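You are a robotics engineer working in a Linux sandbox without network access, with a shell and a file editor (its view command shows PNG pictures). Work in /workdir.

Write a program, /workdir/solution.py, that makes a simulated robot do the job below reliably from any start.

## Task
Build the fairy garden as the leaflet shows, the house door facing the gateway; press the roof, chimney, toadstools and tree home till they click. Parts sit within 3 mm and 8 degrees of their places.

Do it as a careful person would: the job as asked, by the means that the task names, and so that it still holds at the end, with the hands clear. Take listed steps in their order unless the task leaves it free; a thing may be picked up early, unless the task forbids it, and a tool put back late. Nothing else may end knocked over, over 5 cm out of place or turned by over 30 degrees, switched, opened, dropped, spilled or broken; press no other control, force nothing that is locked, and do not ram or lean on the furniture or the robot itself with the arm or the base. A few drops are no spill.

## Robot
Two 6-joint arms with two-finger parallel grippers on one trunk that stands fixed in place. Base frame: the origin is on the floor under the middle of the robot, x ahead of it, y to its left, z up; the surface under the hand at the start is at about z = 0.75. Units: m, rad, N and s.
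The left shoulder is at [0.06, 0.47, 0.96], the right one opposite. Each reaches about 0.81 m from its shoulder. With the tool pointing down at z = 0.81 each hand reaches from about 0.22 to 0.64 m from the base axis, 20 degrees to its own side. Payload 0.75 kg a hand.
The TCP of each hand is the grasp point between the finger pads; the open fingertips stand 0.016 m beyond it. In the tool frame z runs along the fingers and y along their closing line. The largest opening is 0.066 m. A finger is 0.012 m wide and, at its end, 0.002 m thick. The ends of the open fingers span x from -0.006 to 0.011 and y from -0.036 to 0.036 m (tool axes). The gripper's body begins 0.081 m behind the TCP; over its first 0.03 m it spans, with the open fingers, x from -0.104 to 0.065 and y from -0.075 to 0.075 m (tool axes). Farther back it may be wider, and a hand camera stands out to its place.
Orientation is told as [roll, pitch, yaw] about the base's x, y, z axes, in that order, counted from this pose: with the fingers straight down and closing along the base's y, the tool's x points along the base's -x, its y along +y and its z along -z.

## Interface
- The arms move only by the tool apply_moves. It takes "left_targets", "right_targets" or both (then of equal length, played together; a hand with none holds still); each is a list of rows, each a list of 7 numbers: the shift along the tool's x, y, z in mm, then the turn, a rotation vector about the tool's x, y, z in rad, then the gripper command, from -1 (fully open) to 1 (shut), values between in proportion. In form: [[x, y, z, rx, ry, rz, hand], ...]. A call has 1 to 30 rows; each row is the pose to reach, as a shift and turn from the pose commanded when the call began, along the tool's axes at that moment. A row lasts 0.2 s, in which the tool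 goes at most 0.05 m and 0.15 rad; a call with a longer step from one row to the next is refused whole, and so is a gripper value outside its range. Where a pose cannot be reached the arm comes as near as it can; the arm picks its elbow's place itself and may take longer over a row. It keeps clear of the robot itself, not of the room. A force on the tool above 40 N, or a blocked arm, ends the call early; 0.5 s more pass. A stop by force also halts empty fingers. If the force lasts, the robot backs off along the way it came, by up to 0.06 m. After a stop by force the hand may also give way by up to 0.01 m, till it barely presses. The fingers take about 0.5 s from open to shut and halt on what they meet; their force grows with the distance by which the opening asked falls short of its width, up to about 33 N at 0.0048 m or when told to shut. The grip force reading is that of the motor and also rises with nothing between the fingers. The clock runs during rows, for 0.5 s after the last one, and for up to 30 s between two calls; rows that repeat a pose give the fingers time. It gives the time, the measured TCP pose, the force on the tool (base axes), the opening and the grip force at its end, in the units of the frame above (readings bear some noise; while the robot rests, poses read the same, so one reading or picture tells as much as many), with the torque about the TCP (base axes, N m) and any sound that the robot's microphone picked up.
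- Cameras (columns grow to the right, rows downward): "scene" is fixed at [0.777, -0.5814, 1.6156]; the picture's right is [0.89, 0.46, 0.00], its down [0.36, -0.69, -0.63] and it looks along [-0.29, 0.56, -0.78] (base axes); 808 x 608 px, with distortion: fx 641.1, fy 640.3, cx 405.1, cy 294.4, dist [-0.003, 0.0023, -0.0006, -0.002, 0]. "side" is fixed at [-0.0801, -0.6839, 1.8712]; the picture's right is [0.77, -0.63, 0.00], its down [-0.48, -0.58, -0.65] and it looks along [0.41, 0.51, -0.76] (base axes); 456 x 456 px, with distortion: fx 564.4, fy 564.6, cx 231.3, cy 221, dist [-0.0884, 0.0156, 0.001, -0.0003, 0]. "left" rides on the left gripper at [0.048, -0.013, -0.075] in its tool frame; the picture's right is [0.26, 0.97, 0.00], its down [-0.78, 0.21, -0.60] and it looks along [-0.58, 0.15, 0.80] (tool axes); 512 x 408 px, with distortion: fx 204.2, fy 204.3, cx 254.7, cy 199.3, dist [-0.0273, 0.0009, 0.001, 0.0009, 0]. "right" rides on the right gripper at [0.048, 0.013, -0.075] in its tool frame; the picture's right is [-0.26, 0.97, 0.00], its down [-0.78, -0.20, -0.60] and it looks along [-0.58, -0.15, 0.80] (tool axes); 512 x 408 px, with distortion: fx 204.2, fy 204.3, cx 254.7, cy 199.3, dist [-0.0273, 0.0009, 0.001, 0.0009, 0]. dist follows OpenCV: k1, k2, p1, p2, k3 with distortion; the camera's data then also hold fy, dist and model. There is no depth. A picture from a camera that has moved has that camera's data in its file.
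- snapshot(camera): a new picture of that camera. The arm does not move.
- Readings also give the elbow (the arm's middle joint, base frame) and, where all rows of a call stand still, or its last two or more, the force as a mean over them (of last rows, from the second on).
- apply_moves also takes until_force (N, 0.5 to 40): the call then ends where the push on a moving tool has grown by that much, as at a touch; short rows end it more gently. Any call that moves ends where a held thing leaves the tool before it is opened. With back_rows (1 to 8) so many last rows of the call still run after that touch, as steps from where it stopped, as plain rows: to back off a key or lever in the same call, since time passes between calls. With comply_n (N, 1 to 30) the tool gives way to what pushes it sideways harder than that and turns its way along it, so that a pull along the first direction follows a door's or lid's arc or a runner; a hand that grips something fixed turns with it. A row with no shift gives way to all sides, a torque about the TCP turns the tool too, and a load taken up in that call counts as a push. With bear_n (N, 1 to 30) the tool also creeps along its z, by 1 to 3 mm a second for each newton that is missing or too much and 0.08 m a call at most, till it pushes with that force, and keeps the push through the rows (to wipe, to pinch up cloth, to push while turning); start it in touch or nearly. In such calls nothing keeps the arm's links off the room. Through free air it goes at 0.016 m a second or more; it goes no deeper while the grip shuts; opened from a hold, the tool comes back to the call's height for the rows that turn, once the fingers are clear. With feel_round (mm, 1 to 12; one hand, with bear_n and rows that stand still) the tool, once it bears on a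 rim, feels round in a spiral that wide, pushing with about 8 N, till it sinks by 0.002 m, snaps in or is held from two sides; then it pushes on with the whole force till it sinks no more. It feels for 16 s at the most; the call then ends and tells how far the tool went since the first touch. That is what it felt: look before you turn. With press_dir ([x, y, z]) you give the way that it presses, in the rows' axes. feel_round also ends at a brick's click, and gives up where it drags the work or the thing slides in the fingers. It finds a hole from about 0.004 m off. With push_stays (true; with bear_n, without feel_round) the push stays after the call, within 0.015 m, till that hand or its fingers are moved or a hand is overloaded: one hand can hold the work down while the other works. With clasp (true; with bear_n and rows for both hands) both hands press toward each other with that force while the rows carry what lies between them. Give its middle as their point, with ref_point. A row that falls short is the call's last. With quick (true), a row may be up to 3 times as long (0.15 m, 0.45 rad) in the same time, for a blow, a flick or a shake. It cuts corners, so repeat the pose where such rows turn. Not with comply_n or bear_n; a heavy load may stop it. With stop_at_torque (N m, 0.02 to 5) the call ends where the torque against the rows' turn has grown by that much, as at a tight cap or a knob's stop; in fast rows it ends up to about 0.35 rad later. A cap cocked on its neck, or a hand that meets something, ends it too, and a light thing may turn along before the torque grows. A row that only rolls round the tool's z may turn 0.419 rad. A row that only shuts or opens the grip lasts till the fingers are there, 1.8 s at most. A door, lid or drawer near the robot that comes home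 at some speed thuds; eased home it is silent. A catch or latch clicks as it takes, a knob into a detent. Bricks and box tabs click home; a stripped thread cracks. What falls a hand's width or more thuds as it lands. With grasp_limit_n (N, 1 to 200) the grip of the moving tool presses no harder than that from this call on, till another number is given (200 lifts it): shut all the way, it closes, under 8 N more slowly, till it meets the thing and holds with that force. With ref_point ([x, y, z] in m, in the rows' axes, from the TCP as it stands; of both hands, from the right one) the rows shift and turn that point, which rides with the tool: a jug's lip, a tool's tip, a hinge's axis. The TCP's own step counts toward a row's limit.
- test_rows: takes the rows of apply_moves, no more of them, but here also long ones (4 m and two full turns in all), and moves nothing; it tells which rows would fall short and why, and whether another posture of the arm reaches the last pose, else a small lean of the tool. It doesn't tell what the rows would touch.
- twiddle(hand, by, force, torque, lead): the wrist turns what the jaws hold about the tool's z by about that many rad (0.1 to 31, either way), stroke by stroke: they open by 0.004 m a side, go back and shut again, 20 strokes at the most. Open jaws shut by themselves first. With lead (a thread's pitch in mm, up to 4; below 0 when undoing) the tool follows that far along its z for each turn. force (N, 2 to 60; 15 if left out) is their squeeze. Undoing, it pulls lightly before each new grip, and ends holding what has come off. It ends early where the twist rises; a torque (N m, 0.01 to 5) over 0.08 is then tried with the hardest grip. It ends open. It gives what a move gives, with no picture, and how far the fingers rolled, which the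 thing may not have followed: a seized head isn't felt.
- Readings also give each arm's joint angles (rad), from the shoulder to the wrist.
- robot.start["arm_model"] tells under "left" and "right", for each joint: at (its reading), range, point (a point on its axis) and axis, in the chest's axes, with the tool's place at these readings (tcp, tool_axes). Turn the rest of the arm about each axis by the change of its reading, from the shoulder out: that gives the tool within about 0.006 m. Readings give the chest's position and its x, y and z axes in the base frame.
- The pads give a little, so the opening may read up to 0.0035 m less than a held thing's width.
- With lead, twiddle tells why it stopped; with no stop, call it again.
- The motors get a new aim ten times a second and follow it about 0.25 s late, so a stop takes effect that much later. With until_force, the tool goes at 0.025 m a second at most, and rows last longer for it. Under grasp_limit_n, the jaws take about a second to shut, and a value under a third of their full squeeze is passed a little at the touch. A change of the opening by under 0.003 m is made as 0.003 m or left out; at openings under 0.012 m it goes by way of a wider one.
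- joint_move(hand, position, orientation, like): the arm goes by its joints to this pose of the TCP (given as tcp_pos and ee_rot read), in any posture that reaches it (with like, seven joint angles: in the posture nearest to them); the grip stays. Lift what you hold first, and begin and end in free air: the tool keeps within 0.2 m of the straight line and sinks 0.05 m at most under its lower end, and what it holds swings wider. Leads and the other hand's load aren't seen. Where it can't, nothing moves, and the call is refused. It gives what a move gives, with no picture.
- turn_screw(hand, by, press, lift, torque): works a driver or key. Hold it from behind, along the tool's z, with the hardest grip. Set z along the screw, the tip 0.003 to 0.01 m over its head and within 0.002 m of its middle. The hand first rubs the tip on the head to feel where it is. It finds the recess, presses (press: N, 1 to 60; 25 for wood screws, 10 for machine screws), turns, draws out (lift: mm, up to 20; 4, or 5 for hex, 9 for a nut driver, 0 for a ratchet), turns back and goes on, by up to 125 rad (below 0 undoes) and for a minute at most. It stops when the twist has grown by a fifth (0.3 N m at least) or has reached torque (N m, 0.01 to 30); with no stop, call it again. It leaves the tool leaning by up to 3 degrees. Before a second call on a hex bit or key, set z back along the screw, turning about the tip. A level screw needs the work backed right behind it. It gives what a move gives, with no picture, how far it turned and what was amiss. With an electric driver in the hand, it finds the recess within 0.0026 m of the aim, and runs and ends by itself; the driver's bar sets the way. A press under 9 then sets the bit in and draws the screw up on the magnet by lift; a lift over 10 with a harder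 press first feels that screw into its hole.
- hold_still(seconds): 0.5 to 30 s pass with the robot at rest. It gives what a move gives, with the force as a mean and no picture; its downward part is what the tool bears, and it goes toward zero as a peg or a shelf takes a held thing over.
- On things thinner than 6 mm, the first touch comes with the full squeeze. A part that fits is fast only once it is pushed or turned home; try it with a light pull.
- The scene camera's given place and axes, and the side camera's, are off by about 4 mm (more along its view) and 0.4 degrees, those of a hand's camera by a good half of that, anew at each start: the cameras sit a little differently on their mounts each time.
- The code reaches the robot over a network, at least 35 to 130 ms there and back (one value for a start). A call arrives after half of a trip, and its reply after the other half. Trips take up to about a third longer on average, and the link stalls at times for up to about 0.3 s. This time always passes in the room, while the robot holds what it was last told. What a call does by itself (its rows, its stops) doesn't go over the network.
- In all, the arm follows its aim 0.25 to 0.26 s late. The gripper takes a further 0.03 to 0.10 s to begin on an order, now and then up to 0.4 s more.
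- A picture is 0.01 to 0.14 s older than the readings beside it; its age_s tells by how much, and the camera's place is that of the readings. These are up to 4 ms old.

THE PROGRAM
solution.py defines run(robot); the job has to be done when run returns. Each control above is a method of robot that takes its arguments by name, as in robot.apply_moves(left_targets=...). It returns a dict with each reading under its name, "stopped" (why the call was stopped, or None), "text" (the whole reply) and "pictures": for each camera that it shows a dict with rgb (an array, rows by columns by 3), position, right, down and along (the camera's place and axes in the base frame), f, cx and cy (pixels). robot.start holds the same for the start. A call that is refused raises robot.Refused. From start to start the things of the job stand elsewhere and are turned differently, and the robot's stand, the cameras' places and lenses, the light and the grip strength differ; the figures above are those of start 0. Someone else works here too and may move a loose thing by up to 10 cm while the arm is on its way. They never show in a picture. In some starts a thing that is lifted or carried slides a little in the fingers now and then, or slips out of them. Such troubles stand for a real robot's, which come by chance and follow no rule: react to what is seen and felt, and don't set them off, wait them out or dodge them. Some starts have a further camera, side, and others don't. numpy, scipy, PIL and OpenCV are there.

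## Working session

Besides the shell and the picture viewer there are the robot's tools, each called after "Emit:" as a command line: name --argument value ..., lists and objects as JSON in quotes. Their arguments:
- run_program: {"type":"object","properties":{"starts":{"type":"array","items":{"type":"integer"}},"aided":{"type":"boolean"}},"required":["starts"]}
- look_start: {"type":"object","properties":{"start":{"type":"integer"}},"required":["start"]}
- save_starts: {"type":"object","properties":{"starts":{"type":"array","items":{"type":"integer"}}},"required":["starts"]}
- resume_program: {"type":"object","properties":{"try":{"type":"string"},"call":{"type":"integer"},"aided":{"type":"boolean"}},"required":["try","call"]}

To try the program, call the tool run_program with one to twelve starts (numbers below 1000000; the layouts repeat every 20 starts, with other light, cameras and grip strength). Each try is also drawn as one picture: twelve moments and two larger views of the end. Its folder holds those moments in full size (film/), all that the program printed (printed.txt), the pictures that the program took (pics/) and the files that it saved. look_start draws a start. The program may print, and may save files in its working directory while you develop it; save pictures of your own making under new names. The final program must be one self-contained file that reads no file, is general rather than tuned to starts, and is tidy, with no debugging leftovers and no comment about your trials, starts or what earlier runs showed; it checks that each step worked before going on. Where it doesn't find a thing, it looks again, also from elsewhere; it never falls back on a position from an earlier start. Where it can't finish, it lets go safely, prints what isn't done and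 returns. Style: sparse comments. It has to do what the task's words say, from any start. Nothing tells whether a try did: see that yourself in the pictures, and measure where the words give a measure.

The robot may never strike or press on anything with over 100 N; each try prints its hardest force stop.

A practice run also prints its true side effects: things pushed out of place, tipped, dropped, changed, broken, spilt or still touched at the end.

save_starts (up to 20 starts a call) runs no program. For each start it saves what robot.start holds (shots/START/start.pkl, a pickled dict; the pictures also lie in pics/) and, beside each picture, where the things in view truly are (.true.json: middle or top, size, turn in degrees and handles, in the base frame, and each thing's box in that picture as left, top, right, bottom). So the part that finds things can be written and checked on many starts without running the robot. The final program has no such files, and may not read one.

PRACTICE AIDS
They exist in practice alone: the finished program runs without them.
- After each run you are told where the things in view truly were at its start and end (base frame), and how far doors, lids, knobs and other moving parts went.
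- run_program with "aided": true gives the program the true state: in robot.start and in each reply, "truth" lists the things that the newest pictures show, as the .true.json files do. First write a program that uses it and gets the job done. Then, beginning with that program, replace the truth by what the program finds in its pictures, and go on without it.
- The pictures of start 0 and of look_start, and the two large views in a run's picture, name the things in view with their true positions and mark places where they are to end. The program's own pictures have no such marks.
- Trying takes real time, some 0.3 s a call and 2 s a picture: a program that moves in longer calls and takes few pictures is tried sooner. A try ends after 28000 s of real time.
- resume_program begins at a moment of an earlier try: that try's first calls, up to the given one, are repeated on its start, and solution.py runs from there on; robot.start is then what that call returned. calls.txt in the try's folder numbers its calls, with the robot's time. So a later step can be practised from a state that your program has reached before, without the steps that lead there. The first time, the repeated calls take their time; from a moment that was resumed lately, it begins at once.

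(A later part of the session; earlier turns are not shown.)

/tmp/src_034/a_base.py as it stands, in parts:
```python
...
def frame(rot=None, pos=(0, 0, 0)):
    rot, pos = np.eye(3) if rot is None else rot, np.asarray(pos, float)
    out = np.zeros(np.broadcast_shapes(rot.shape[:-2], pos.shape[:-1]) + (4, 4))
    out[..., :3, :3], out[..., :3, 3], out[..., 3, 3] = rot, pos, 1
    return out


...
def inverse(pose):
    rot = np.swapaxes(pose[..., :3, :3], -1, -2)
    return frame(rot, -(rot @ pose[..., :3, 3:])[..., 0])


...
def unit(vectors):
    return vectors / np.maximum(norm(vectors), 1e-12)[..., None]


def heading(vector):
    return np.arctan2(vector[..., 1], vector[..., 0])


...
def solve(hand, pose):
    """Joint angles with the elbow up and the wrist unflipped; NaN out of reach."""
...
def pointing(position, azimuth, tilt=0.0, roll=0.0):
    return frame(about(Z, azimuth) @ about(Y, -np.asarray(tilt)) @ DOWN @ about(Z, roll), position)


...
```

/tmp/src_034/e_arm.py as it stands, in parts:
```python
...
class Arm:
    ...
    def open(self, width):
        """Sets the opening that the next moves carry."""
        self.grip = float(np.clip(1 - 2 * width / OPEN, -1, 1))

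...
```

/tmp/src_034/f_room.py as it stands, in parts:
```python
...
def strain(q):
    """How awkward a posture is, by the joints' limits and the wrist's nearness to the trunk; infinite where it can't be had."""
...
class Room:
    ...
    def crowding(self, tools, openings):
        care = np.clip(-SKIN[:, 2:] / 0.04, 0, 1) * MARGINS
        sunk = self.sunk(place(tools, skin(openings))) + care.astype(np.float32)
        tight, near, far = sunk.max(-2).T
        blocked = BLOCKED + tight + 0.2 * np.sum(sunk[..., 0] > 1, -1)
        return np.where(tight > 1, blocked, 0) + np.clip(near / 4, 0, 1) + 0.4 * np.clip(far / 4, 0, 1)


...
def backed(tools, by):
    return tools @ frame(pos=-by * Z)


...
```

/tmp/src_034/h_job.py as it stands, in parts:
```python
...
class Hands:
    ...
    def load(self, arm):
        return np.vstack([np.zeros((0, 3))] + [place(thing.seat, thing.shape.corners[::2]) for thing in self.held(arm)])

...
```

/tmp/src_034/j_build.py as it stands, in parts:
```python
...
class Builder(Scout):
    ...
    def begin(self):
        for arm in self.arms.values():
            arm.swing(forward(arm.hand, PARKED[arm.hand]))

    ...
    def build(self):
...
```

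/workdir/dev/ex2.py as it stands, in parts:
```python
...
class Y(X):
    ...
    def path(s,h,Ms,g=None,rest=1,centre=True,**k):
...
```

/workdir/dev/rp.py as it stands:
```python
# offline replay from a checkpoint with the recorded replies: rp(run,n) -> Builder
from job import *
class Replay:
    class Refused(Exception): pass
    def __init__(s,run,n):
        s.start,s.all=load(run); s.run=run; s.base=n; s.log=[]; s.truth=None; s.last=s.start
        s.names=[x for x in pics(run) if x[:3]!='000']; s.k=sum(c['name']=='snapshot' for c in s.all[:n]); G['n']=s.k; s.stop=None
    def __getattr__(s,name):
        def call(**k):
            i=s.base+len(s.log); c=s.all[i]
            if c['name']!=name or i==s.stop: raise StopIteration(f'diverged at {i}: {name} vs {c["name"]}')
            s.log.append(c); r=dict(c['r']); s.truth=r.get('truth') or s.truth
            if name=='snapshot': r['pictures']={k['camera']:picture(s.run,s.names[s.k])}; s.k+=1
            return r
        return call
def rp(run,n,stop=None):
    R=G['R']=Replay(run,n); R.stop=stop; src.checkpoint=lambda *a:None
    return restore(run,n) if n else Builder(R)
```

```bash
cd /workdir/dev; export OMP_NUM_THREADS=1; cat > t12.py <<'E'
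from rp import *
B=rp('034_start111',0,64)
def drag(end):
    self=B; np.set_printoptions(precision=2,suppress=True,linewidth=200)
    start, room = self.saucer.pose, self.room(self.saucer)
    way = unit(end[:3, 3] - start[:3, 3]); print(way)
    for arm, side, tilt in product(self.arms.values(), (1, -1), np.arange(-0.6, 0.65, 0.2)):
        grasp = (inverse(start) @ pointing(start[:3, 3] + 0.1234 * way + 0.0325 * Z, heading(way) + side * np.pi / 2, tilt) @ frame(pos=(-PAD, 0, 0.002 - TIP)))
        tools = np.array([start, end]) @ grasp
        print(arm.hand,side,round(tilt,1),strain(solve(arm.hand, tools)),room.crowding(tools, np.full(2, 0.022)),strain(solve(arm.hand,backed(tools,BACK))),solve(arm.hand,tools).ravel())
    raise StopIteration
B.drag=drag
src.log=lambda *a:None
try: B.begin(); B.build()
except StopIteration as e: print(e)
E
python t12.py
```

```text
[-1.   -0.08  0.  ]
left 1 -0.6 [ inf 0.31] [ 0.   32.39] [inf inf] [-0.91   nan   nan   nan   nan   nan -1.27  1.08  0.81  0.13  1.84  0.22]
left 1 -0.4 [inf  0.] [ 0.   23.49] [inf  0.] [-0.88   nan   nan   nan   nan   nan -1.25  0.88  1.13  0.09  1.52  0.22]
left 1 -0.2 [inf  0.] [ 0.   23.81] [inf  0.] [-0.84   nan   nan   nan   nan   nan -1.24  0.73  1.38  0.05  1.23  0.24]
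left 1 0.0 [0.15 0.  ] [ 0.   26.85] [0.23 0.  ] [-0.8   1.01  0.81  0.    1.32  0.69 -1.21  0.61  1.6   0.    0.94  0.28]
left 1 0.2 [0.   0.05] [ 0.   31.82] [0. 0.] [-0.75  0.87  1.1  -0.16  1.03  0.81 -1.18  0.51  1.8  -0.1   0.65  0.38]
left 1 0.4 [0.   0.73] [ 0.   39.33] [0.   0.47] [-0.7   0.79  1.3  -0.4   0.8   1.04 -1.15  0.45  1.97 -0.37  0.37  0.67]
left 1 0.6 [0.04 7.47] [ 0.   48.91] [0.01 4.56] [-0.64  0.75  1.46 -0.77  0.66  1.41 -1.11  0.43  2.12 -1.44  0.21  1.75]
left -1 -0.6 [0.05 7.4 ] [ 0.   62.69] [0.01 4.78] [-0.64  0.75  1.47 -0.78  0.65 -1.71 -1.11  0.43  2.13 -1.51  0.21 -1.31]
left -1 -0.4 [0.1  1.17] [ 0.   39.52] [0.11 0.95] [-0.69  0.78  1.32 -0.4   0.79 -2.09 -1.15  0.44  1.99 -0.39  0.35 -2.45]
left -1 -0.2 [0.27 0.83] [ 0.   31.92] [0.27 0.78] [-0.74  0.86  1.13 -0.16  1.02 -2.32 -1.18  0.5   1.82 -0.1   0.64 -2.75]
left -1 0.0 [0.48 0.93] [ 0.   26.85] [0.54 0.93] [-0.79  0.99  0.85  0.    1.3  -2.44 -1.21  0.59  1.62  0.    0.93 -2.86]
left -1 0.2 [inf inf] [ 0.   23.71] [inf inf] [-0.84   nan   nan   nan   nan   nan -1.23  0.71  1.41  0.05  1.22 -2.9 ]
left -1 0.4 [inf inf] [ 0.   23.49] [inf inf] [-0.88   nan   nan   nan   nan   nan -1.25  0.86  1.16  0.09  1.51 -2.92]
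left -1 0.6 [inf inf] [ 0.   32.59] [inf inf] [-0.91   nan   nan   nan   nan   nan -1.27  1.05  0.85  0.13  1.82 -2.92]
right 1 -0.6 [0.41 0.84] [ 0.   32.39] [0.07 0.7 ] [0.78 1.08 0.8  0.57 0.93 2.   1.16 0.6  1.78 0.91 0.34 1.84]
right 1 -0.4 [ inf 0.57] [ 0.   23.49] [1.2  0.49] [0.83 1.25 0.39 0.31 1.24 2.26 1.19 0.63 1.62 0.33 0.55 2.43]
right 1 -0.2 [ inf 0.64] [ 0.   23.81] [ inf 0.64] [0.87  nan  nan  nan  nan  nan 1.23 0.71 1.42 0.11 0.83 2.66]
right 1 0.0 [ inf 0.77] [ 0.   26.85] [ inf 0.77] [0.92  nan  nan  nan  nan  nan 1.26 0.82 1.18 0.   1.14 2.76]
right 1 0.2 [ inf 0.93] [ 0.   31.82] [ inf 1.15] [ 0.96   nan   nan   nan   nan   nan  1.29  1.    0.85 -0.07  1.48  2.8 ]
right 1 0.4 [inf inf] [ 0.   39.33] [inf inf] [1.    nan  nan  nan  nan  nan 1.31  nan  nan  nan  nan  nan]
right 1 0.6 [inf inf] [ 0.   48.91] [inf inf] [1.03  nan  nan  nan  nan  nan 1.33  nan  nan  nan  nan  nan]
right -1 -0.6 [inf inf] [ 0.   62.69] [inf inf] [1.03  nan  nan  nan  nan  nan 1.33  nan  nan  nan  nan  nan]
right -1 -0.4 [inf inf] [ 0.   39.52] [inf inf] [1.    nan  nan  nan  nan  nan 1.32  nan  nan  nan  nan  nan]
right -1 -0.2 [ inf 0.18] [ 0.   31.92] [ inf 0.48] [ 0.96   nan   nan   nan   nan   nan  1.29  1.02  0.8  -0.07  1.5  -0.34]
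right -1 0.0 [inf  0.] [ 0.   26.85] [inf  0.] [ 0.92   nan   nan   nan   nan   nan  1.27  0.84  1.14  0.    1.16 -0.38]
right -1 0.2 [inf  0.] [ 0.   23.71] [inf  0.] [ 0.88   nan   nan   nan   nan   nan  1.23  0.72  1.4   0.11  0.85 -0.48]
right -1 0.4 [ inf 0.18] [ 0.   23.49] [ inf 0.09] [ 0.83   nan   nan   nan   nan   nan  1.2   0.64  1.6   0.32  0.56 -0.69]
right -1 0.6 [0.45 0.79] [ 0.   32.59] [0.03 0.65] [ 0.79  1.09  0.77  0.56  0.94 -1.12  1.16  0.6   1.77  0.88  0.35 -1.26]
```

```bash
cd /workdir; grep -h " bay \| rim \| dragged\|meet the robot" runs/034_start1*/dev.txt runs/032*/dev.txt | cut -c1-170 | head -120
```

```text
  36 p16  bay [547.5 33.9 750.0] [360.0 35.0 750.0] 6.28 ['three-sided stone', 'orange cap']
 118 p32  bay [518.5 92.8 750.0] [360.0 20.0 750.0] 3.03 []
 132 p33  rim left 0.00 6.10 [0.8 0.8 1.4 6.9 -2.0 0.0]
 133 p33     # left hand out of reach, approached as far as the arm can row 14 (row 14: the arm would meet the robot's body; short by 0.005 m and 0.0 rad)
 133 p33    dragged [-11.2 -3.2 2.4 2.0 27.0 -10.6] [4.7 9.4 3.1] 6.10
  36 p16  bay [562.9 18.5 750.0] [375.0 35.0 750.0] 7.86 ['three-sided stone', 'tall stalk', 'orange cap']
  88 p21  bay [562.9 18.5 750.0] [360.0 35.0 750.0] 4.78 ['orange cap']
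 124 p24  rim left 0.09 6.90 [0.2 -0.8 2.2 -9.4 -1.1 -0.3]
 125 p24    dragged [-5.4 -3.7 2.0 -0.2 15.8 -0.5] [10.5 -4.6 0.1] 6.90
  36 p16  bay [584.1 68.5 750.0] [345.0 50.0 750.0] 5.94 ['short stalk']
  69 p19  bay [584.1 68.5 750.0] [345.0 50.0 750.0] 4.44 []
  71 p19  bay [584.1 68.5 750.0] [345.0 50.0 750.0] 4.44 []
  73 p19  bay [584.1 68.5 750.0] [345.0 50.0 750.0] 4.44 []
  75 p19  bay [584.1 68.5 750.0] [345.0 50.0 750.0] 4.44 []
  36 p16  bay [555.1 23.2 750.0] [360.0 20.0 750.0] 6.03 ['square stone', 'red cap']
 120 p26  rim left 0.08 7.10 [0.9 -0.9 0.9 2.4 -2.0 -2.0]
 121 p26     # left hand out of reach, approached as far as the arm can row 16 (row 16: the arm would meet the robot's body; short by 0.004 m and 0.0 rad)
 121 p26    dragged [-2.9 -2.8 2.5 -0.7 18.8 -4.6] [9.8 -3.8 2.1] 6.90
  36 p16  bay [560.5 145.5 750.0] [360.0 20.0 750.0] 10.53 ['square stone', 'three-sided stone', 'house', 'orange cap', 'flower pot']
  87 p20  bay [560.5 145.5 750.0] [360.0 20.0 750.0] 7.53 ['house', 'orange cap', 'flower pot']
 178 p29  rim left 0.00 6.40 [0.7 -0.5 0.1 -5.1 -2.8 10.4]
 179 p29    dragged [-17.4 -1.9 0.6 5.9 30.2 -18.6] [3.9 10.4 0.7] 6.10
 180 p29    dragged [-17.9 -4.4 0.6 -1.8 31.1 -12.2] [0.6 12.4 0.2] 6.10
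  36 p16  bay [547.3 39.6 750.0] [360.0 20.0 750.0] 6.03 ['round stone', 'square stone']
 100 p22  rim left 0.03 6.10 [0.3 0.4 1.4 -3.5 0.8 8.4]
 101 p22     # left hand out of reach, approached as far as the arm can row 15 (row 15: the arm would meet the robot's body; short by 0.004 m and 0.0 rad)
 101 p22    dragged [-2.7 -1.9 0.5 -5.5 15.4 -9.1] [10.1 -4.7 -1.4] 6.10
  36 p16  bay [547.1 39.4 750.0] [360.0 5.0 750.0] 6.28 ['roof', 'tree']
  97 p21  rim left 0.06 6.50 [0.8 -0.8 2.1 -5.7 -7.7 -3.0]
  98 p21     # left hand out of reach, approached as far as the arm can row 14 (row 14: the arm would meet the robot's body; short by 0.004 m and 0.0 rad)
  98 p21    dragged [-5.5 -2.1 1.6 -5.2 15.4 -12.6] [9.8 -4.9 1.6] 6.00
  49 p22  bay [592.0 64.6 750.0] [360.0 35.0 750.0] 9.28 ['house', 'chimney', 'tall stalk', 'short stalk']
 137 p33  bay [592.0 64.6 750.0] [360.0 35.0 750.0] 4.78 ['short stalk']
 180 p39  rim left 0.12 6.20 [0.8 -0.1 1.5 -1.7 1.7 3.6]
 181 p39     # left hand out of reach, approached as far as the arm can row 19 (row 19: the arm would meet the robot's body; short by 0.003 m and 0.0 rad)
 181 p39    dragged [-5.2 -2.2 2.0 0.7 19.9 -4.6] [11.5 -4.5 0.7] 5.90
  36 p16  bay [523.9 30.2 750.0] [390.0 5.0 750.0] 6.94 ['three-sided stone', 'red cap']
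 102 p21  rim left 0.03 6.80 [0.3 -1.7 1.8 -1.6 0.1 -0.8]
 103 p21    dragged [-16.0 -2.6 0.9 8.6 24.1 -17.6] [10.1 -3.9 2.8] 6.10
 104 p21    dragged [-15.8 -2.9 1.0 8.4 26.2 -14.5] [4.9 8.6 5.8] 6.10
 734 p145    # left hand out of reach, approached as far as the arm can row 2 (row 2: the arm would meet the robot's body; short by 0.007 m and 0.017 rad)
  36 p16  bay [539.7 66.0 750.0] [360.0 20.0 750.0] 7.53 ['square stone', 'three-sided stone', 'tall stalk']
 130 p25  rim left 0.03 7.00 [-0.5 0.5 1.2 7.3 3.1 -6.1]
 131 p25     # left hand out of reach, approached as far as the arm can row 13 (row 13: the arm would meet the robot's body; short by 0.01 m and 0.0 rad)
 160 p35  bay [419.1 15.1 750.0] [360.0 20.0 750.0] 3.03 []
 174 p36  rim left 0.00 6.00 [0.7 0.3 1.1 -1.6 -4.9 4.8]
 175 p36     # left hand out of reach, approached as far as the arm can row 5 (row 5: the arm would meet the robot's body; short by 0.006 m and 0.0 rad)
 175 p36    dragged [0.0 -3.3 0.6 0.7 22.1 -1.9] [10.8 -5.5 -0.6] 6.00
  51 p23  bay [542.8 89.9 750.0] [360.0 20.0 750.0] 10.53 ['three-sided stone', 'tall stalk', 'short stalk', 'red cap', 'orange cap']
 206 p41  rim left 0.02 6.20 [1.5 -0.1 1.3 0.4 -3.0 8.2]
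 207 p41     # left hand out of reach, approached as far as the arm can row 16 (row 16: the arm would meet the robot's body; short by 0.004 m and 0.0 rad)
 207 p41    dragged [-5.6 -1.0 0.7 -4.9 15.9 -4.2] [11.3 -1.5 1.9] 6.20
  36 p16  bay [537.0 14.4 750.0] [360.0 20.0 750.0] 4.53 ['red cap']
  60 p18  bay [537.0 14.4 750.0] [360.0 20.0 750.0] 3.03 []
  72 p19  rim left 0.03 7.00 [0.6 -0.8 1.1 -7.8 -5.2 -0.3]
  73 p19    dragged [-7.7 -2.1 2.0 -4.6 16.3 -3.2] [9.5 -4.6 -1.1] 6.60
  36 p16  bay [545.1 92.7 750.0] [360.0 20.0 750.0] 10.53 ['three-sided stone', 'tall stalk', 'short stalk', 'red cap', 'orange cap']
 188 p32  rim left 0.02 6.10 [1.0 -1.2 1.4 -7.0 -2.3 -2.1]
 189 p32     # left hand out of reach, approached as far as the arm can row 16 (row 16: the arm would meet the robot's body; short by 0.005 m and 0.0 rad)
 189 p32    dragged [-9.4 -0.7 0.9 -1.1 22.7 -24.3] [9.5 -0.9 1.4] 6.10
  36 p16  bay [544.2 38.4 750.0] [360.0 50.0 750.0] 5.53 ['tall stalk']
  78 p21  rim left 0.00 6.70 [0.1 -0.8 2.1 -1.7 -3.1 -9.6]
  79 p21    dragged [-6.3 -2.2 2.1 0.5 17.4 -6.5] [10.5 -4.7 -0.2] 5.90
  40 p18  bay [422.9 24.4 750.0] [360.0 20.0 750.0] 3.03 []
  53 p19  rim left 0.00 6.40 [0.3 0.4 1.4 2.1 -6.3 9.0]
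  54 p19    dragged [-3.6 -1.6 2.3 -4.3 16.9 5.9] [10.7 -2.3 0.4] 6.20
  36 p16  bay [579.6 53.1 750.0] [360.0 20.0 750.0] 6.03 ['roof', 'chimney']
 100 p21  rim left 0.15 5.90 [-0.2 -1.5 1.7 -2.8 2.9 -8.7]
 101 p21     # left hand out of reach, approached as far as the arm can row 15 (row 15: the arm would meet the robot's body; short by 0.005 m and 0.0 rad)
 101 p21    dragged [-0.2 0.3 1.1 6.2 26.7 -16.0] [9.9 -2.8 1.9] 5.90
  43 p19  bay [541.7 89.4 750.0] [360.0 20.0 750.0] 4.53 ['tall stalk']
  87 p24  rim left 0.02 6.40 [1.0 1.5 1.4 -3.6 5.4 5.0]
  88 p24     # left hand out of reach, approached as far as the arm can row 16 (row 16: the arm would meet the robot's body; short by 0.004 m and 0.0 rad)
  88 p24    dragged [-6.2 -1.2 2.2 -4.9 20.7 -13.9] [10.6 -0.3 -0.4] 6.40
  46 p21  bay [546.4 57.8 750.0] [360.0 20.0 750.0] 6.03 ['short stalk', 'flower pot']
 114 p29  rim left 0.03 6.60 [0.2 -0.4 1.7 -5.4 -1.7 -0.4]
 115 p29     # left hand out of reach, approached as far as the arm can row 13 (row 13: the arm would meet the robot's body; short by 0.004 m and 0.0 rad)
 115 p29    dragged [-3.5 -2.6 0.6 -1.1 21.8 -16.5] [9.5 -3.4 -1.7] 6.60
  36 p16  bay [557.9 56.2 750.0] [360.0 50.0 750.0] 8.53 ['three-sided stone', 'tall stalk', 'flower pot']
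 130 p26  rim left 0.01 6.80 [0.3 0.5 0.8 0.5 -2.8 -0.7]
 131 p26    dragged [-5.1 -1.9 1.9 -7.1 13.0 -0.3] [11.5 -4.7 0.0] 6.40
  36 p16  bay [550.0 90.2 750.0] [360.0 35.0 750.0] 7.78 ['round stone', 'chimney', 'tall stalk']
 128 p26  rim left 0.00 7.00 [-0.3 -0.6 -0.1 3.0 -6.0 -8.7]
 129 p26     # left hand out of reach, approached as far as the arm can row 16 (row 16: the arm would meet the robot's body; short by 0.004 m and 0.0 rad)
 129 p26    dragged [-14.9 -3.1 0.6 4.0 34.8 -10.0] [7.9 0.0 -2.4] 6.70
 130 p26    dragged [-14.9 -3.2 0.6 3.9 34.8 -10.1] [5.1 1.7 -2.9] 6.70
```

```bash
cd /workdir; sed -n '1,260p' runs/034_start112/dev.txt | grep -v "found\|study\|direct" | cut -c1-190 | sed -n '18,190p'
```

```text
 121 p26    dragged [-2.9 -2.8 2.5 -0.7 18.8 -4.6] [9.8 -3.8 2.1] 6.90
 145 p36  ===== round stone clock 281.20 cpu 49
 151 p39    aim 0.63 [-0.2 -0.1 0.6]
 162 p39  STOP stopped in row 1 (right hand): the held thing left the tool; the commanded pose is now the measured one
 163 p39  pick round stone right tilt 10.47 off [-3.5 0.8 0.2 2.7 -9.9 -0.3] width 22.80 24.00
 165 p39    risk left 13.33 15 False
 168 p41    in hand 0.80 [0.2 -1.3 1.4 0.6 -2.7 -0.3] [0.0 0.0 0.0]
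 176 p43    in hand 0.83 [-0.6 -1.0 4.7 2.5 -1.3 -0.6] [0.0 0.0 0.0]
 176 p43    again [-1.4 -0.2 -6.4 -7.3 1.0 -1.8]
 183 p45    in hand 0.81 [-0.3 -1.0 0.6 0.4 -4.4 -0.3] [0.0 0.0 0.0]
 189 p45    at [0.0 0.0] [-0.6 -0.5 1.3 15.3 4.3 6.7] | true-est [0.5 0.7 0.2] yaw -93 tilt 1 z 31.0
 192 p45    in [-0.1 0.5 3.3 20.2 1.7 5.7] [0.2 0.5 1.2]
 193 p45    press 4 1.11 [1.1 2.6 -0.3] 0
 198 p47    left False 0.81 [0.3 -0.2 -0.7 4.8 -13.5 1.7] | true-est [0.1 0.2 -0.5] yaw -92 tilt 0 z 21.0
 198 p47  ===== square stone clock 340.40 cpu 52
 204 p49    aim 0.65 [-1.3 -1.0 -0.8]
 213 p49  pick square stone left tilt 2.90 off [0.6 -0.0 1.2 -8.7 7.6 -2.3] width 20.90 22.00
 218 p51    in hand 0.76 [-0.6 -0.3 1.7 -1.0 -13.5 3.0] [0.0 0.0 0.0]
 224 p53    in hand 0.80 [-2.3 -0.0 6.5 -2.2 -5.5 0.1] [0.0 0.0 0.0]
 224 p53    again [1.2 1.0 -5.4 2.5 8.4 7.0]
 230 p55    in hand 0.75 [1.4 -0.1 -3.1 1.9 -7.3 -0.1] [0.0 0.0 0.0]
 237 p55    at [0.0 0.0] [-1.9 -0.9 2.4 -11.8 -26.5 -6.4] | true-est [-0.6 3.0 -4.9] yaw 178 tilt 4 z 26.0
 240 p55    in [-1.8 -0.5 5.5 -8.3 -27.6 -3.7] [-1.8 2.4 13.2]
 241 p55    press 4 -0.12 [2.1 -1.8 6.7] 0
 246 p57    left False 0.82 [0.1 -0.2 -0.8 13.4 -6.8 -0.5] | true-est [0.0 0.8 -0.5] yaw 179 tilt 0 z 21.0
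 246 p57  ===== three-sided stone clock 405.20 cpu 54
 251 p59    aim 0.64 [-0.0 0.4 0.3]
 262 p59  pick three-sided stone right tilt 0.65 off [2.1 0.9 2.1 -7.5 5.9 6.0] width 23.20 24.60
 267 p61    in hand 0.83 [-1.5 -0.2 -0.1 -1.5 7.4 2.2] [0.0 0.0 0.0]
 274 p63    in hand 0.79 [-1.1 -1.0 0.7 3.0 -9.8 -1.1] [0.0 0.0 0.0]
 276 p63    at [0.0 0.0] [0.2 -0.4 1.8 10.7 -19.8 4.7] | true-est [7.2 0.4 -0.3] yaw -120 tilt 1 z 32.0
 279 p63    in [-0.6 -0.2 3.1 7.7 -18.1 7.4] [-1.4 -4.7 5.8]
 280 p63    press 4 0.08 [0.5 -0.5 8.1] 0
 285 p65    left False 0.86 [-0.3 -0.4 -0.7 -9.6 -0.9 -6.4] | true-est [7.7 0.4 -0.5] yaw -120 tilt 0 z 21.0
 285 p65  ===== house clock 455.90 cpu 57
 292 p68    door 226 664.29 134.68
 294 p69    aim 0.71 [0.1 -1.7 0.5]
 305 p69  pick house right tilt 19.94 off [-1.3 0.1 0.4 -3.2 4.6 -5.2] width 45.80 46.00
 310 p71    door 2 711.21 216.27
 310 p71    regain 1.32 1.32 1.33 1.29 0.88 [3.0 -1.3 3.6 -24.6 29.8 -32.9]
 310 p71    in hand 0.79 [2.9 -1.1 2.9 -18.1 15.6 -36.9] [0.0 0.0 0.0]
 317 p73    door 2 712.72 190.33
 317 p73    in hand 0.80 [1.6 -1.1 1.9 -17.9 13.0 -37.1] [0.0 0.0 0.0]
 321 p73    at [0.0 0.0] [0.9 1.6 9.3 16.1 3.0 -7.7] | true-est [1.2 0.3 0.8] yaw 5 tilt 2 z 38.0
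 324 p73    in [0.8 1.8 9.6 18.3 3.0 -7.5] [0.7 0.1 0.9]
 332 p75    door 2 688.12 178.77
 332 p75    in hand 0.79 [1.6 -1.0 1.9 -18.9 12.4 -38.9] [0.0 0.0 0.0]
 333 p75    at [0.0 0.0] [1.1 0.8 2.8 3.5 -7.7 5.8] | true-est [0.7 0.5 0.2] yaw 6 tilt 2 z 32.0
 336 p75    in [0.8 1.2 6.5 6.3 -6.1 5.1] [-1.6 -0.7 6.2]
 344 p77    door 2 725.48 186.79
 344 p77    in hand 0.79 [1.5 -1.4 2.3 -18.7 6.9 -40.5] [0.0 0.0 0.0]
 347 p77    at [0.0 0.0] [-1.4 -1.0 0.2 2.8 4.1 -2.7] | true-est [0.9 0.6 0.8] yaw 5 tilt 1 z 30.0
 350 p77    in [1.6 2.2 7.1 15.4 -10.1 0.1] [-0.9 -0.1 5.8]
 358 p79    door 2 721.28 183.10
 358 p79    in hand 0.79 [1.7 -1.2 2.1 -18.7 3.2 -39.8] [0.0 0.0 0.0]
 360 p79    at [1.2 0.0] [1.6 0.0 1.8 6.4 -9.9 0.8] | true-est [0.9 0.8 0.2] yaw 5 tilt 2 z 31.0
 363 p79    in [3.0 1.1 8.1 11.8 -8.2 -0.7] [-0.7 -2.1 6.1]
 372 p81    door 2 735.61 176.04
 372 p81    in hand 0.78 [1.8 -1.1 2.8 -19.3 3.1 -41.0] [0.0 0.0 0.0]
 374 p81    at [0.0 1.2] [-0.7 -2.1 -1.5 -13.6 7.7 -7.0] | true-est [0.4 -0.1 0.5] yaw 5 tilt 1 z 29.0
 377 p81    in [0.1 0.6 2.2 -8.9 4.4 -6.5] [0.6 0.2 0.5]
 378 p81    press 4 3.32 [-0.1 -1.3 2.3] 0
 383 p83    door 0 860.70 249.85
 383 p83    left False 0.78 [0.4 0.9 -0.7 -0.1 4.0 -17.1] | true-est [-0.0 0.4 0.0] yaw 4 tilt 0 z 21.0
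 383 p83  ===== roof clock 565.80 cpu 63
 388 p85    aim 0.82 [-0.9 -0.3 0.8]
 398 p85  pick roof right tilt 20.79 off [-1.3 -2.2 0.1 3.5 1.5 -7.3] width 56.10 58.00
 403 p87    regain 0.78 0.79 0.79 0.80 0.86 [-3.3 -0.7 0.5 -27.2 -151.6 5.1]
 403 p87    in hand 0.56 [1.9 0.0 1.2 1.7 79.8 -0.8] [0.1 0.6 -0.1]
 409 p89    regain 0.80 0.80 0.81 0.80 0.68 [4.0 -1.1 1.7 40.3 236.8 -16.7]
 409 p89    in hand 0.61 [3.1 -0.0 1.6 4.2 159.4 -2.1] [0.1 0.6 -0.1]
 409 p89    again [-0.5 -0.3 0.2 -70.4 47.9 -5.0]
 416 p91    regain 0.79 0.81 0.78 0.78 0.76 [4.1 -0.7 1.6 39.6 270.9 -16.4]
 416 p91    in hand 0.57 [3.4 0.1 2.2 5.2 175.5 -2.3] [0.2 0.6 -0.1]
 419 p91    at [0.0 0.0] [0.7 -0.5 4.7 0.3 0.3 -5.2] | true-est [1.4 2.0 2.0] yaw -17 tilt 15 z 74.0
 422 p91    in [1.7 2.1 8.5 11.2 -4.3 -4.6] [0.3 0.7 0.3]
 428 p93    regain 0.82 0.81 0.83 0.81 0.82 [3.4 -0.5 1.1 20.3 184.0 -4.5]
 428 p93    in hand 0.51 [0.4 -0.5 -0.6 -6.8 -2.4 0.9] [0.2 0.7 -0.1]
 428 p93    again [0.8 2.2 7.3 151.6 -101.7 13.8]
 433 p95    regain 0.83 0.83 0.82 0.81 0.80 [0.3 0.0 -0.4 -18.9 -2.8 7.6]
 433 p95    in hand 0.61 [1.8 -0.1 0.6 0.9 112.4 -0.9] [0.2 0.7 -0.1]
 433 p95    again [-2.4 -2.5 -1.0 -110.0 64.8 1.8]
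 439 p97    regain 0.83 0.84 0.83 0.85 0.82 [2.5 -0.6 1.2 33.0 147.1 -4.3]
 439 p97    in hand 0.53 [0.1 -0.3 0.0 -5.5 8.4 0.4] [0.1 0.6 -0.1]
 439 p97    again [2.6 2.1 6.7 99.1 -68.4 0.9]
 445 p99    regain 0.85 0.82 0.84 0.79 0.85 [-0.3 -0.4 -0.2 -13.0 -11.9 -1.5]
 445 p99    in hand 0.58 [1.6 -0.1 0.4 0.8 104.8 0.0] [0.3 0.6 0.0]
 445 p99    again [-1.2 -2.5 -1.2 -93.8 69.2 5.7]
 452 p101   regain 0.78 0.82 0.76 0.81 0.82 [3.4 -1.2 2.1 57.2 214.3 -23.5]
 452 p101   in hand 0.53 [2.1 0.0 1.2 1.0 80.2 -0.2] [0.1 0.6 -0.1]
 455 p101   at [-0.0 -1.2] [-0.0 0.6 5.0 34.5 -30.4 -3.4] | true-est [0.6 2.5 0.7] yaw -17 tilt 15 z 73.0
 458 p101   in [2.1 0.5 11.5 41.4 -40.5 -7.7] [0.9 1.7 1.3]
 465 p103   regain 0.86 0.78 0.77 0.86 0.77 [0.1 -0.3 -0.6 -16.2 -27.1 -5.6]
 465 p103   in hand 0.55 [1.9 0.0 0.2 -1.7 64.9 0.5] [0.2 0.6 -0.0]
 466 p103   at [1.9 1.1] [1.1 1.3 4.4 18.9 -5.4 7.4] | true-est [-0.0 3.0 -0.7] yaw -17 tilt 16 z 71.0
 469 p103   in [3.9 3.5 7.0 28.9 -10.0 7.4] [2.0 1.8 7.0]
 476 p105   regain 0.81 0.76 0.80 0.77 0.74 [0.8 -0.3 -0.9 -32.0 57.8 2.6]
 476 p105   in hand 0.57 [2.0 -0.1 -1.1 -1.4 99.2 0.3] [0.2 0.5 -0.1]
 480 p105   at [0.1 2.2] [-0.4 -1.3 4.3 -17.1 7.6 -0.6] | true-est [-0.6 4.0 -1.5] yaw -16 tilt 21 z 65.0
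 483 p105   in [1.7 4.0 8.2 1.3 -1.8 -6.2] [2.7 3.3 5.3]
 492 p107   regain 0.75 0.78 0.78 0.78 0.72 [4.0 -0.8 0.0 17.3 305.8 -12.7]
 492 p107   in hand 0.51 [0.8 -0.1 -1.2 -1.6 73.3 0.5] [0.3 0.5 -0.1]
 495 p107   at [-1.9 1.1] [0.3 0.1 1.6 15.1 -14.2 9.4] | true-est [0.8 2.7 -1.9] yaw -17 tilt 19 z 65.0
 498 p107   in [-0.4 2.1 8.7 20.1 -17.9 9.2] [-0.3 -2.2 6.2]
 509 p109   regain 0.78 0.77 0.78 0.77 0.74 [0.9 -0.7 0.7 -37.1 18.9 7.9]
 509 p109   in hand 0.59 [3.6 -0.1 0.5 -0.2 153.5 -0.3] [0.2 0.5 0.1]
 509 p109   again [-0.8 -0.8 -1.3 -57.4 45.5 -7.3]
 516 p111   regain 0.83 0.79 0.79 0.81 0.85 [1.9 -0.6 -0.7 -24.9 122.4 -0.1]
 516 p111   in hand 0.54 [0.5 -0.7 -0.3 -10.3 39.3 2.0] [0.2 0.6 -0.0]
 516 p111   again [2.4 2.0 5.4 113.5 -62.5 4.3]
 523 p113   regain 0.78 0.78 0.76 0.76 0.73 [0.3 -0.4 -1.0 -19.6 -7.8 -4.9]
 523 p113   in hand 0.60 [3.0 -0.0 0.9 2.4 163.6 -1.3] [0.2 0.6 -0.0]
 523 p113   again [-1.5 -0.6 -0.8 -113.5 70.4 -1.4]
 523 p113 MISHAP the roof doesn't go in
 534 p115   regain 0.85 0.89 0.84 0.87 0.83 [5.1 -0.1 -2.8 -13.8 501.9 5.6]
 534 p115   in hand 0.50 [-1.0 -0.5 -0.6 -12.5 9.0 3.1] [0.4 0.7 0.2]
 543 p117   regain 0.81 0.82 0.89 0.86 0.88 [5.9 -0.8 -3.0 -19.1 514.5 12.9]
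 543 p117   in hand 0.65 [-0.1 -0.1 -0.4 -2.7 19.1 2.3] [0.3 0.5 0.2]
 543 p117   again [-5.2 -6.6 -0.5 -416.7 313.3 -22.1]
 544 p117 STOP stopped in row 3 (right hand): the held thing left the tool; the commanded pose is now the measured one
 544 p117 MISHAP stopped in row 3 (right hand): the held thing left the tool; the commanded pose is now the measured one
 555 p119   regain 0.35 0.47 0.41 0.43 0.41 [9.2 0.7 -12.9 -14.7 141.5 15.6]
 555 p119   in hand 0.62 [3.5 0.0 -5.5 6.1 -3.7 -6.8] [-0.0 -0.3 -0.2]
 562 p121   regain 0.46 0.64 0.57 0.56 0.64 [2.0 -0.1 -14.2 5.3 222.8 -5.9]
 562 p121   in hand 0.58 [0.3 0.0 -1.1 -0.9 97.8 1.6] [-0.0 0.0 -0.2]
 562 p121 MISHAP the roof has turned in the fingers
 575 p121 put roof [1.9 1.3 1.4 -1.8 -3.6 2.1] [-2.9 -2.8 6.6]
 578 p121   risk right 1.81 4 False
 588 p126   aim 0.82 [-0.4 -0.1 0.1]
 598 p126 pick roof right tilt 20.54 off [0.6 1.0 -0.3 -2.7 0.1 0.4] width 56.60 58.00
 603 p128   in hand 0.78 [0.2 -1.1 -0.3 0.5 4.8 -0.6] [0.2 0.1 0.2]
 609 p130   in hand 0.77 [0.9 -1.3 0.2 0.9 7.3 -0.6] [0.2 0.0 0.4]
 611 p130   at [0.0 0.0] [-0.3 0.3 1.7 -1.4 -2.8 -5.4] | true-est [0.3 0.4 -0.4] yaw 35 tilt 0 z 77.0
 614 p130   in [-0.1 0.7 1.3 1.7 -4.6 -5.2] [0.1 1.0 2.8]
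 615 p130   press 8 0.17 [-1.3 -1.5 13.8] 0
 616 p130   press 11 0.24 [-1.4 -2.8 16.2] 0
 617 p130   press 14 0.36 [0.2 -1.9 18.8] 0
 618 p130   press 17 4.35 [2.3 0.5 17.5] 0
 623 p132   left False 0.80 [0.5 0.4 1.3 6.9 -0.2 1.5] | true-est [-1.0 0.5 1.7] yaw 35 tilt 0 z 69.0
 626 p133   left False 0.81 [-0.0 0.6 1.5 4.5 0.5 -2.5] | true-est [-1.0 0.5 1.7] yaw 35 tilt 0 z 69.0
 634 p133   press 8 0.51 [-0.8 0.6 13.5] 0
 635 p133   press 12 0.56 [-1.0 3.2 18.5] 0
 636 p133    # heard snap
 636 p133   press 16 1.25 [-2.5 1.8 21.1] 1
 640 p134   left True 0.80 [0.0 0.3 0.8 3.8 -3.3 5.1] | true-est [-0.0 0.4 0.7] yaw 35 tilt 0 z 68.0
 640 p134 ===== chimney clock 910.40 cpu 98
 644 p136   aim 0.79 [0.0 -0.2 1.3]
 654 p136 STOP stopped in row 1 (left hand): the held thing left the tool; the commanded pose is now the measured one
 655 p136 pick chimney left tilt 29.06 off [-1.3 1.9 -0.6 1.4 -0.3 6.6] width 13.30 14.80
 659 p136 DROP chimney [389.7 180.1 863.1]
 659 p136 MISHAP dropped on purpose
 672 p140 rummage chimney 1.20 [428.8 214.3 761.2] 125.81 1.06 [631.0 -133.5 759.6] 91.55 0.65 [409.1 422.1 772.4] 55.29
 677 p143   aim 0.77 [-0.0 0.5 1.3]
 686 p143 STOP stopped in row 1 (left hand): the held thing left the tool; the commanded pose is now the measured one
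 687 p143 pick chimney left tilt 19.60 off [0.8 -1.8 1.5 -1.7 -7.8 -0.7] width 13.30 14.80
 692 p145   in hand 0.80 [-2.6 -0.3 0.2 -0.7 -19.3 -1.6] [0.3 0.1 0.2]
 699 p147   in hand 0.82 [-1.8 -0.2 -0.4 -0.4 -18.6 -0.9] [0.2 0.1 0.2]
 701 p147   at [0.0 0.0] [0.3 -1.0 2.8 3.4 -5.4 -16.8] | true-est [0.0 0.1 0.9] yaw -82 tilt 1 z 108.0
 704 p147   in [0.1 1.0 0.7 15.0 -10.9 -11.1] [-2.2 2.9 1.4]
 705 p147   press 8 0.29 [0.7 0.2 11.2] 0
 706 p147    # heard snap
 706 p147   press 11 1.19 [2.0 -1.2 15.2] 1
 711 p149   left True 0.80 [0.3 0.1 -0.2 -1.0 -3.4 0.1] | true-est [-1.0 0.5 0.7] yaw -82 tilt 0 z 97.0
 711 p149 ===== tall stalk clock 1021.80 cpu 113
 716 p151   ends 0.10 0.74 0.64
 718 p152   ends 0.15 0.67 0.62
 718 p152   via left 3.85 0.38 [289.6 214.8 757.4]
 718 p152   risk left 40.00 34 False
 721 p153   aim 0.75 [-0.4 1.0 0.7]
 731 p153 STOP stopped in row 1 (left hand): the held thing left the tool; the commanded pose is now the measured one
 732 p153 pick tall stalk left tilt 15.65 off [-0.5 0.0 1.6 -3.2 4.0 -0.6] width 13.60 14.80
 739 p153 put tall stalk [0.3 0.9 0.1 4.4 -1.9 -1.5] [-2.7 1.7 13.4]
 750 p157 rummage tall stalk 1.02 [288.2 246.7 756.5] 89.36 0.69 [349.7 -161.2 765.6] 93.76 0.69 [387.0 -108.8 786.7] 87.82
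```

```bash
cd /workdir; cat dev/fv.py; export OMP_NUM_THREADS=1; python dev/fv.py 034_start112 86 89 "roof" 400; grep -h "left False.*yaw\|left True.*yaw" runs/03[0-4]*/dev.txt | head -0; for f in runs/03[0-4]*/dev.txt; do python - "$f" <<'E'
import sys,pickle,os
f=sys.argv[1]; p=os.path.dirname(f)+'/log.pkl'
if os.path.exists(p):
    s,L=pickle.load(open(p,'rb'))
    T=[c['r']['truth'] for c in L if c['r'].get('truth')]
    if T:
        T=T[-1]; d={t['name']:t for t in T}
        if 'pot house' in d and abs(d['pot house']['centre'][2]-.798)<.002: print(f.split('/')[1],round((d['pot house']['yaw']-d['garden saucer']['yaw']+180)%360-180,1),end='; ')
E
done
```

```text
# sheet of logged fits: fv.py run first last [names]
from src import *
run,a,b=sys.argv[1],int(sys.argv[2]),int(sys.argv[3]); only=sys.argv[4].split(',') if len(sys.argv)>4 and sys.argv[4] else None; size=int(sys.argv[5]) if len(sys.argv)>5 else 250
SH={'saucer':SAUCER,'rack':RACK,'block':BLOCK.shape,'leaflet':LEAFLET,**{n:k.shape for n,k,*_ in STEPS}}
names=[n for n in pics(run) if n[:3]!='000']; ims=[]
for name,views,start,pose,score,count,sur in pickle.load(open(f'/workdir/runs/{run}/fits.pkl','rb')):
    for n,P in views:
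        if a<=n<=b and (name in only if only else name!='saucer'):
            ims.append(overlay(View(picture(run,names[n-1]),P),[(SH[name],pose)],size,text=f'p{n} {name[:9]} {score:.2f} n{count} s{sur:.1f}'))
print(len(ims)); save('a',grid(ims[:30],min(len(ims),1500//size)))
26
031_start66 6.0; 031_start73 8.0; 031_start75 4.0; 031_start77 5.0; 031_start80 7.0; 031_start81 5.0; 032_start79 5.0; 032_start82 6.0; 032_start83 6.0; 032_start84 6.0; 032_start85 4.0; 032_start86 7.0; 032_start87 6.0; 032_start88 5.0; 033_start103 6.0; 034_start109 4.0; 034_start110 5.0; 034_start112 -1.0; 034_start113 6.0; 034_start114 5.0; 034_start115 6.0; 034_start116 5.0; 034_start117 2.0; 034_start118 3.0; 034_start119 5.0; 034_start120 7.0; 
```

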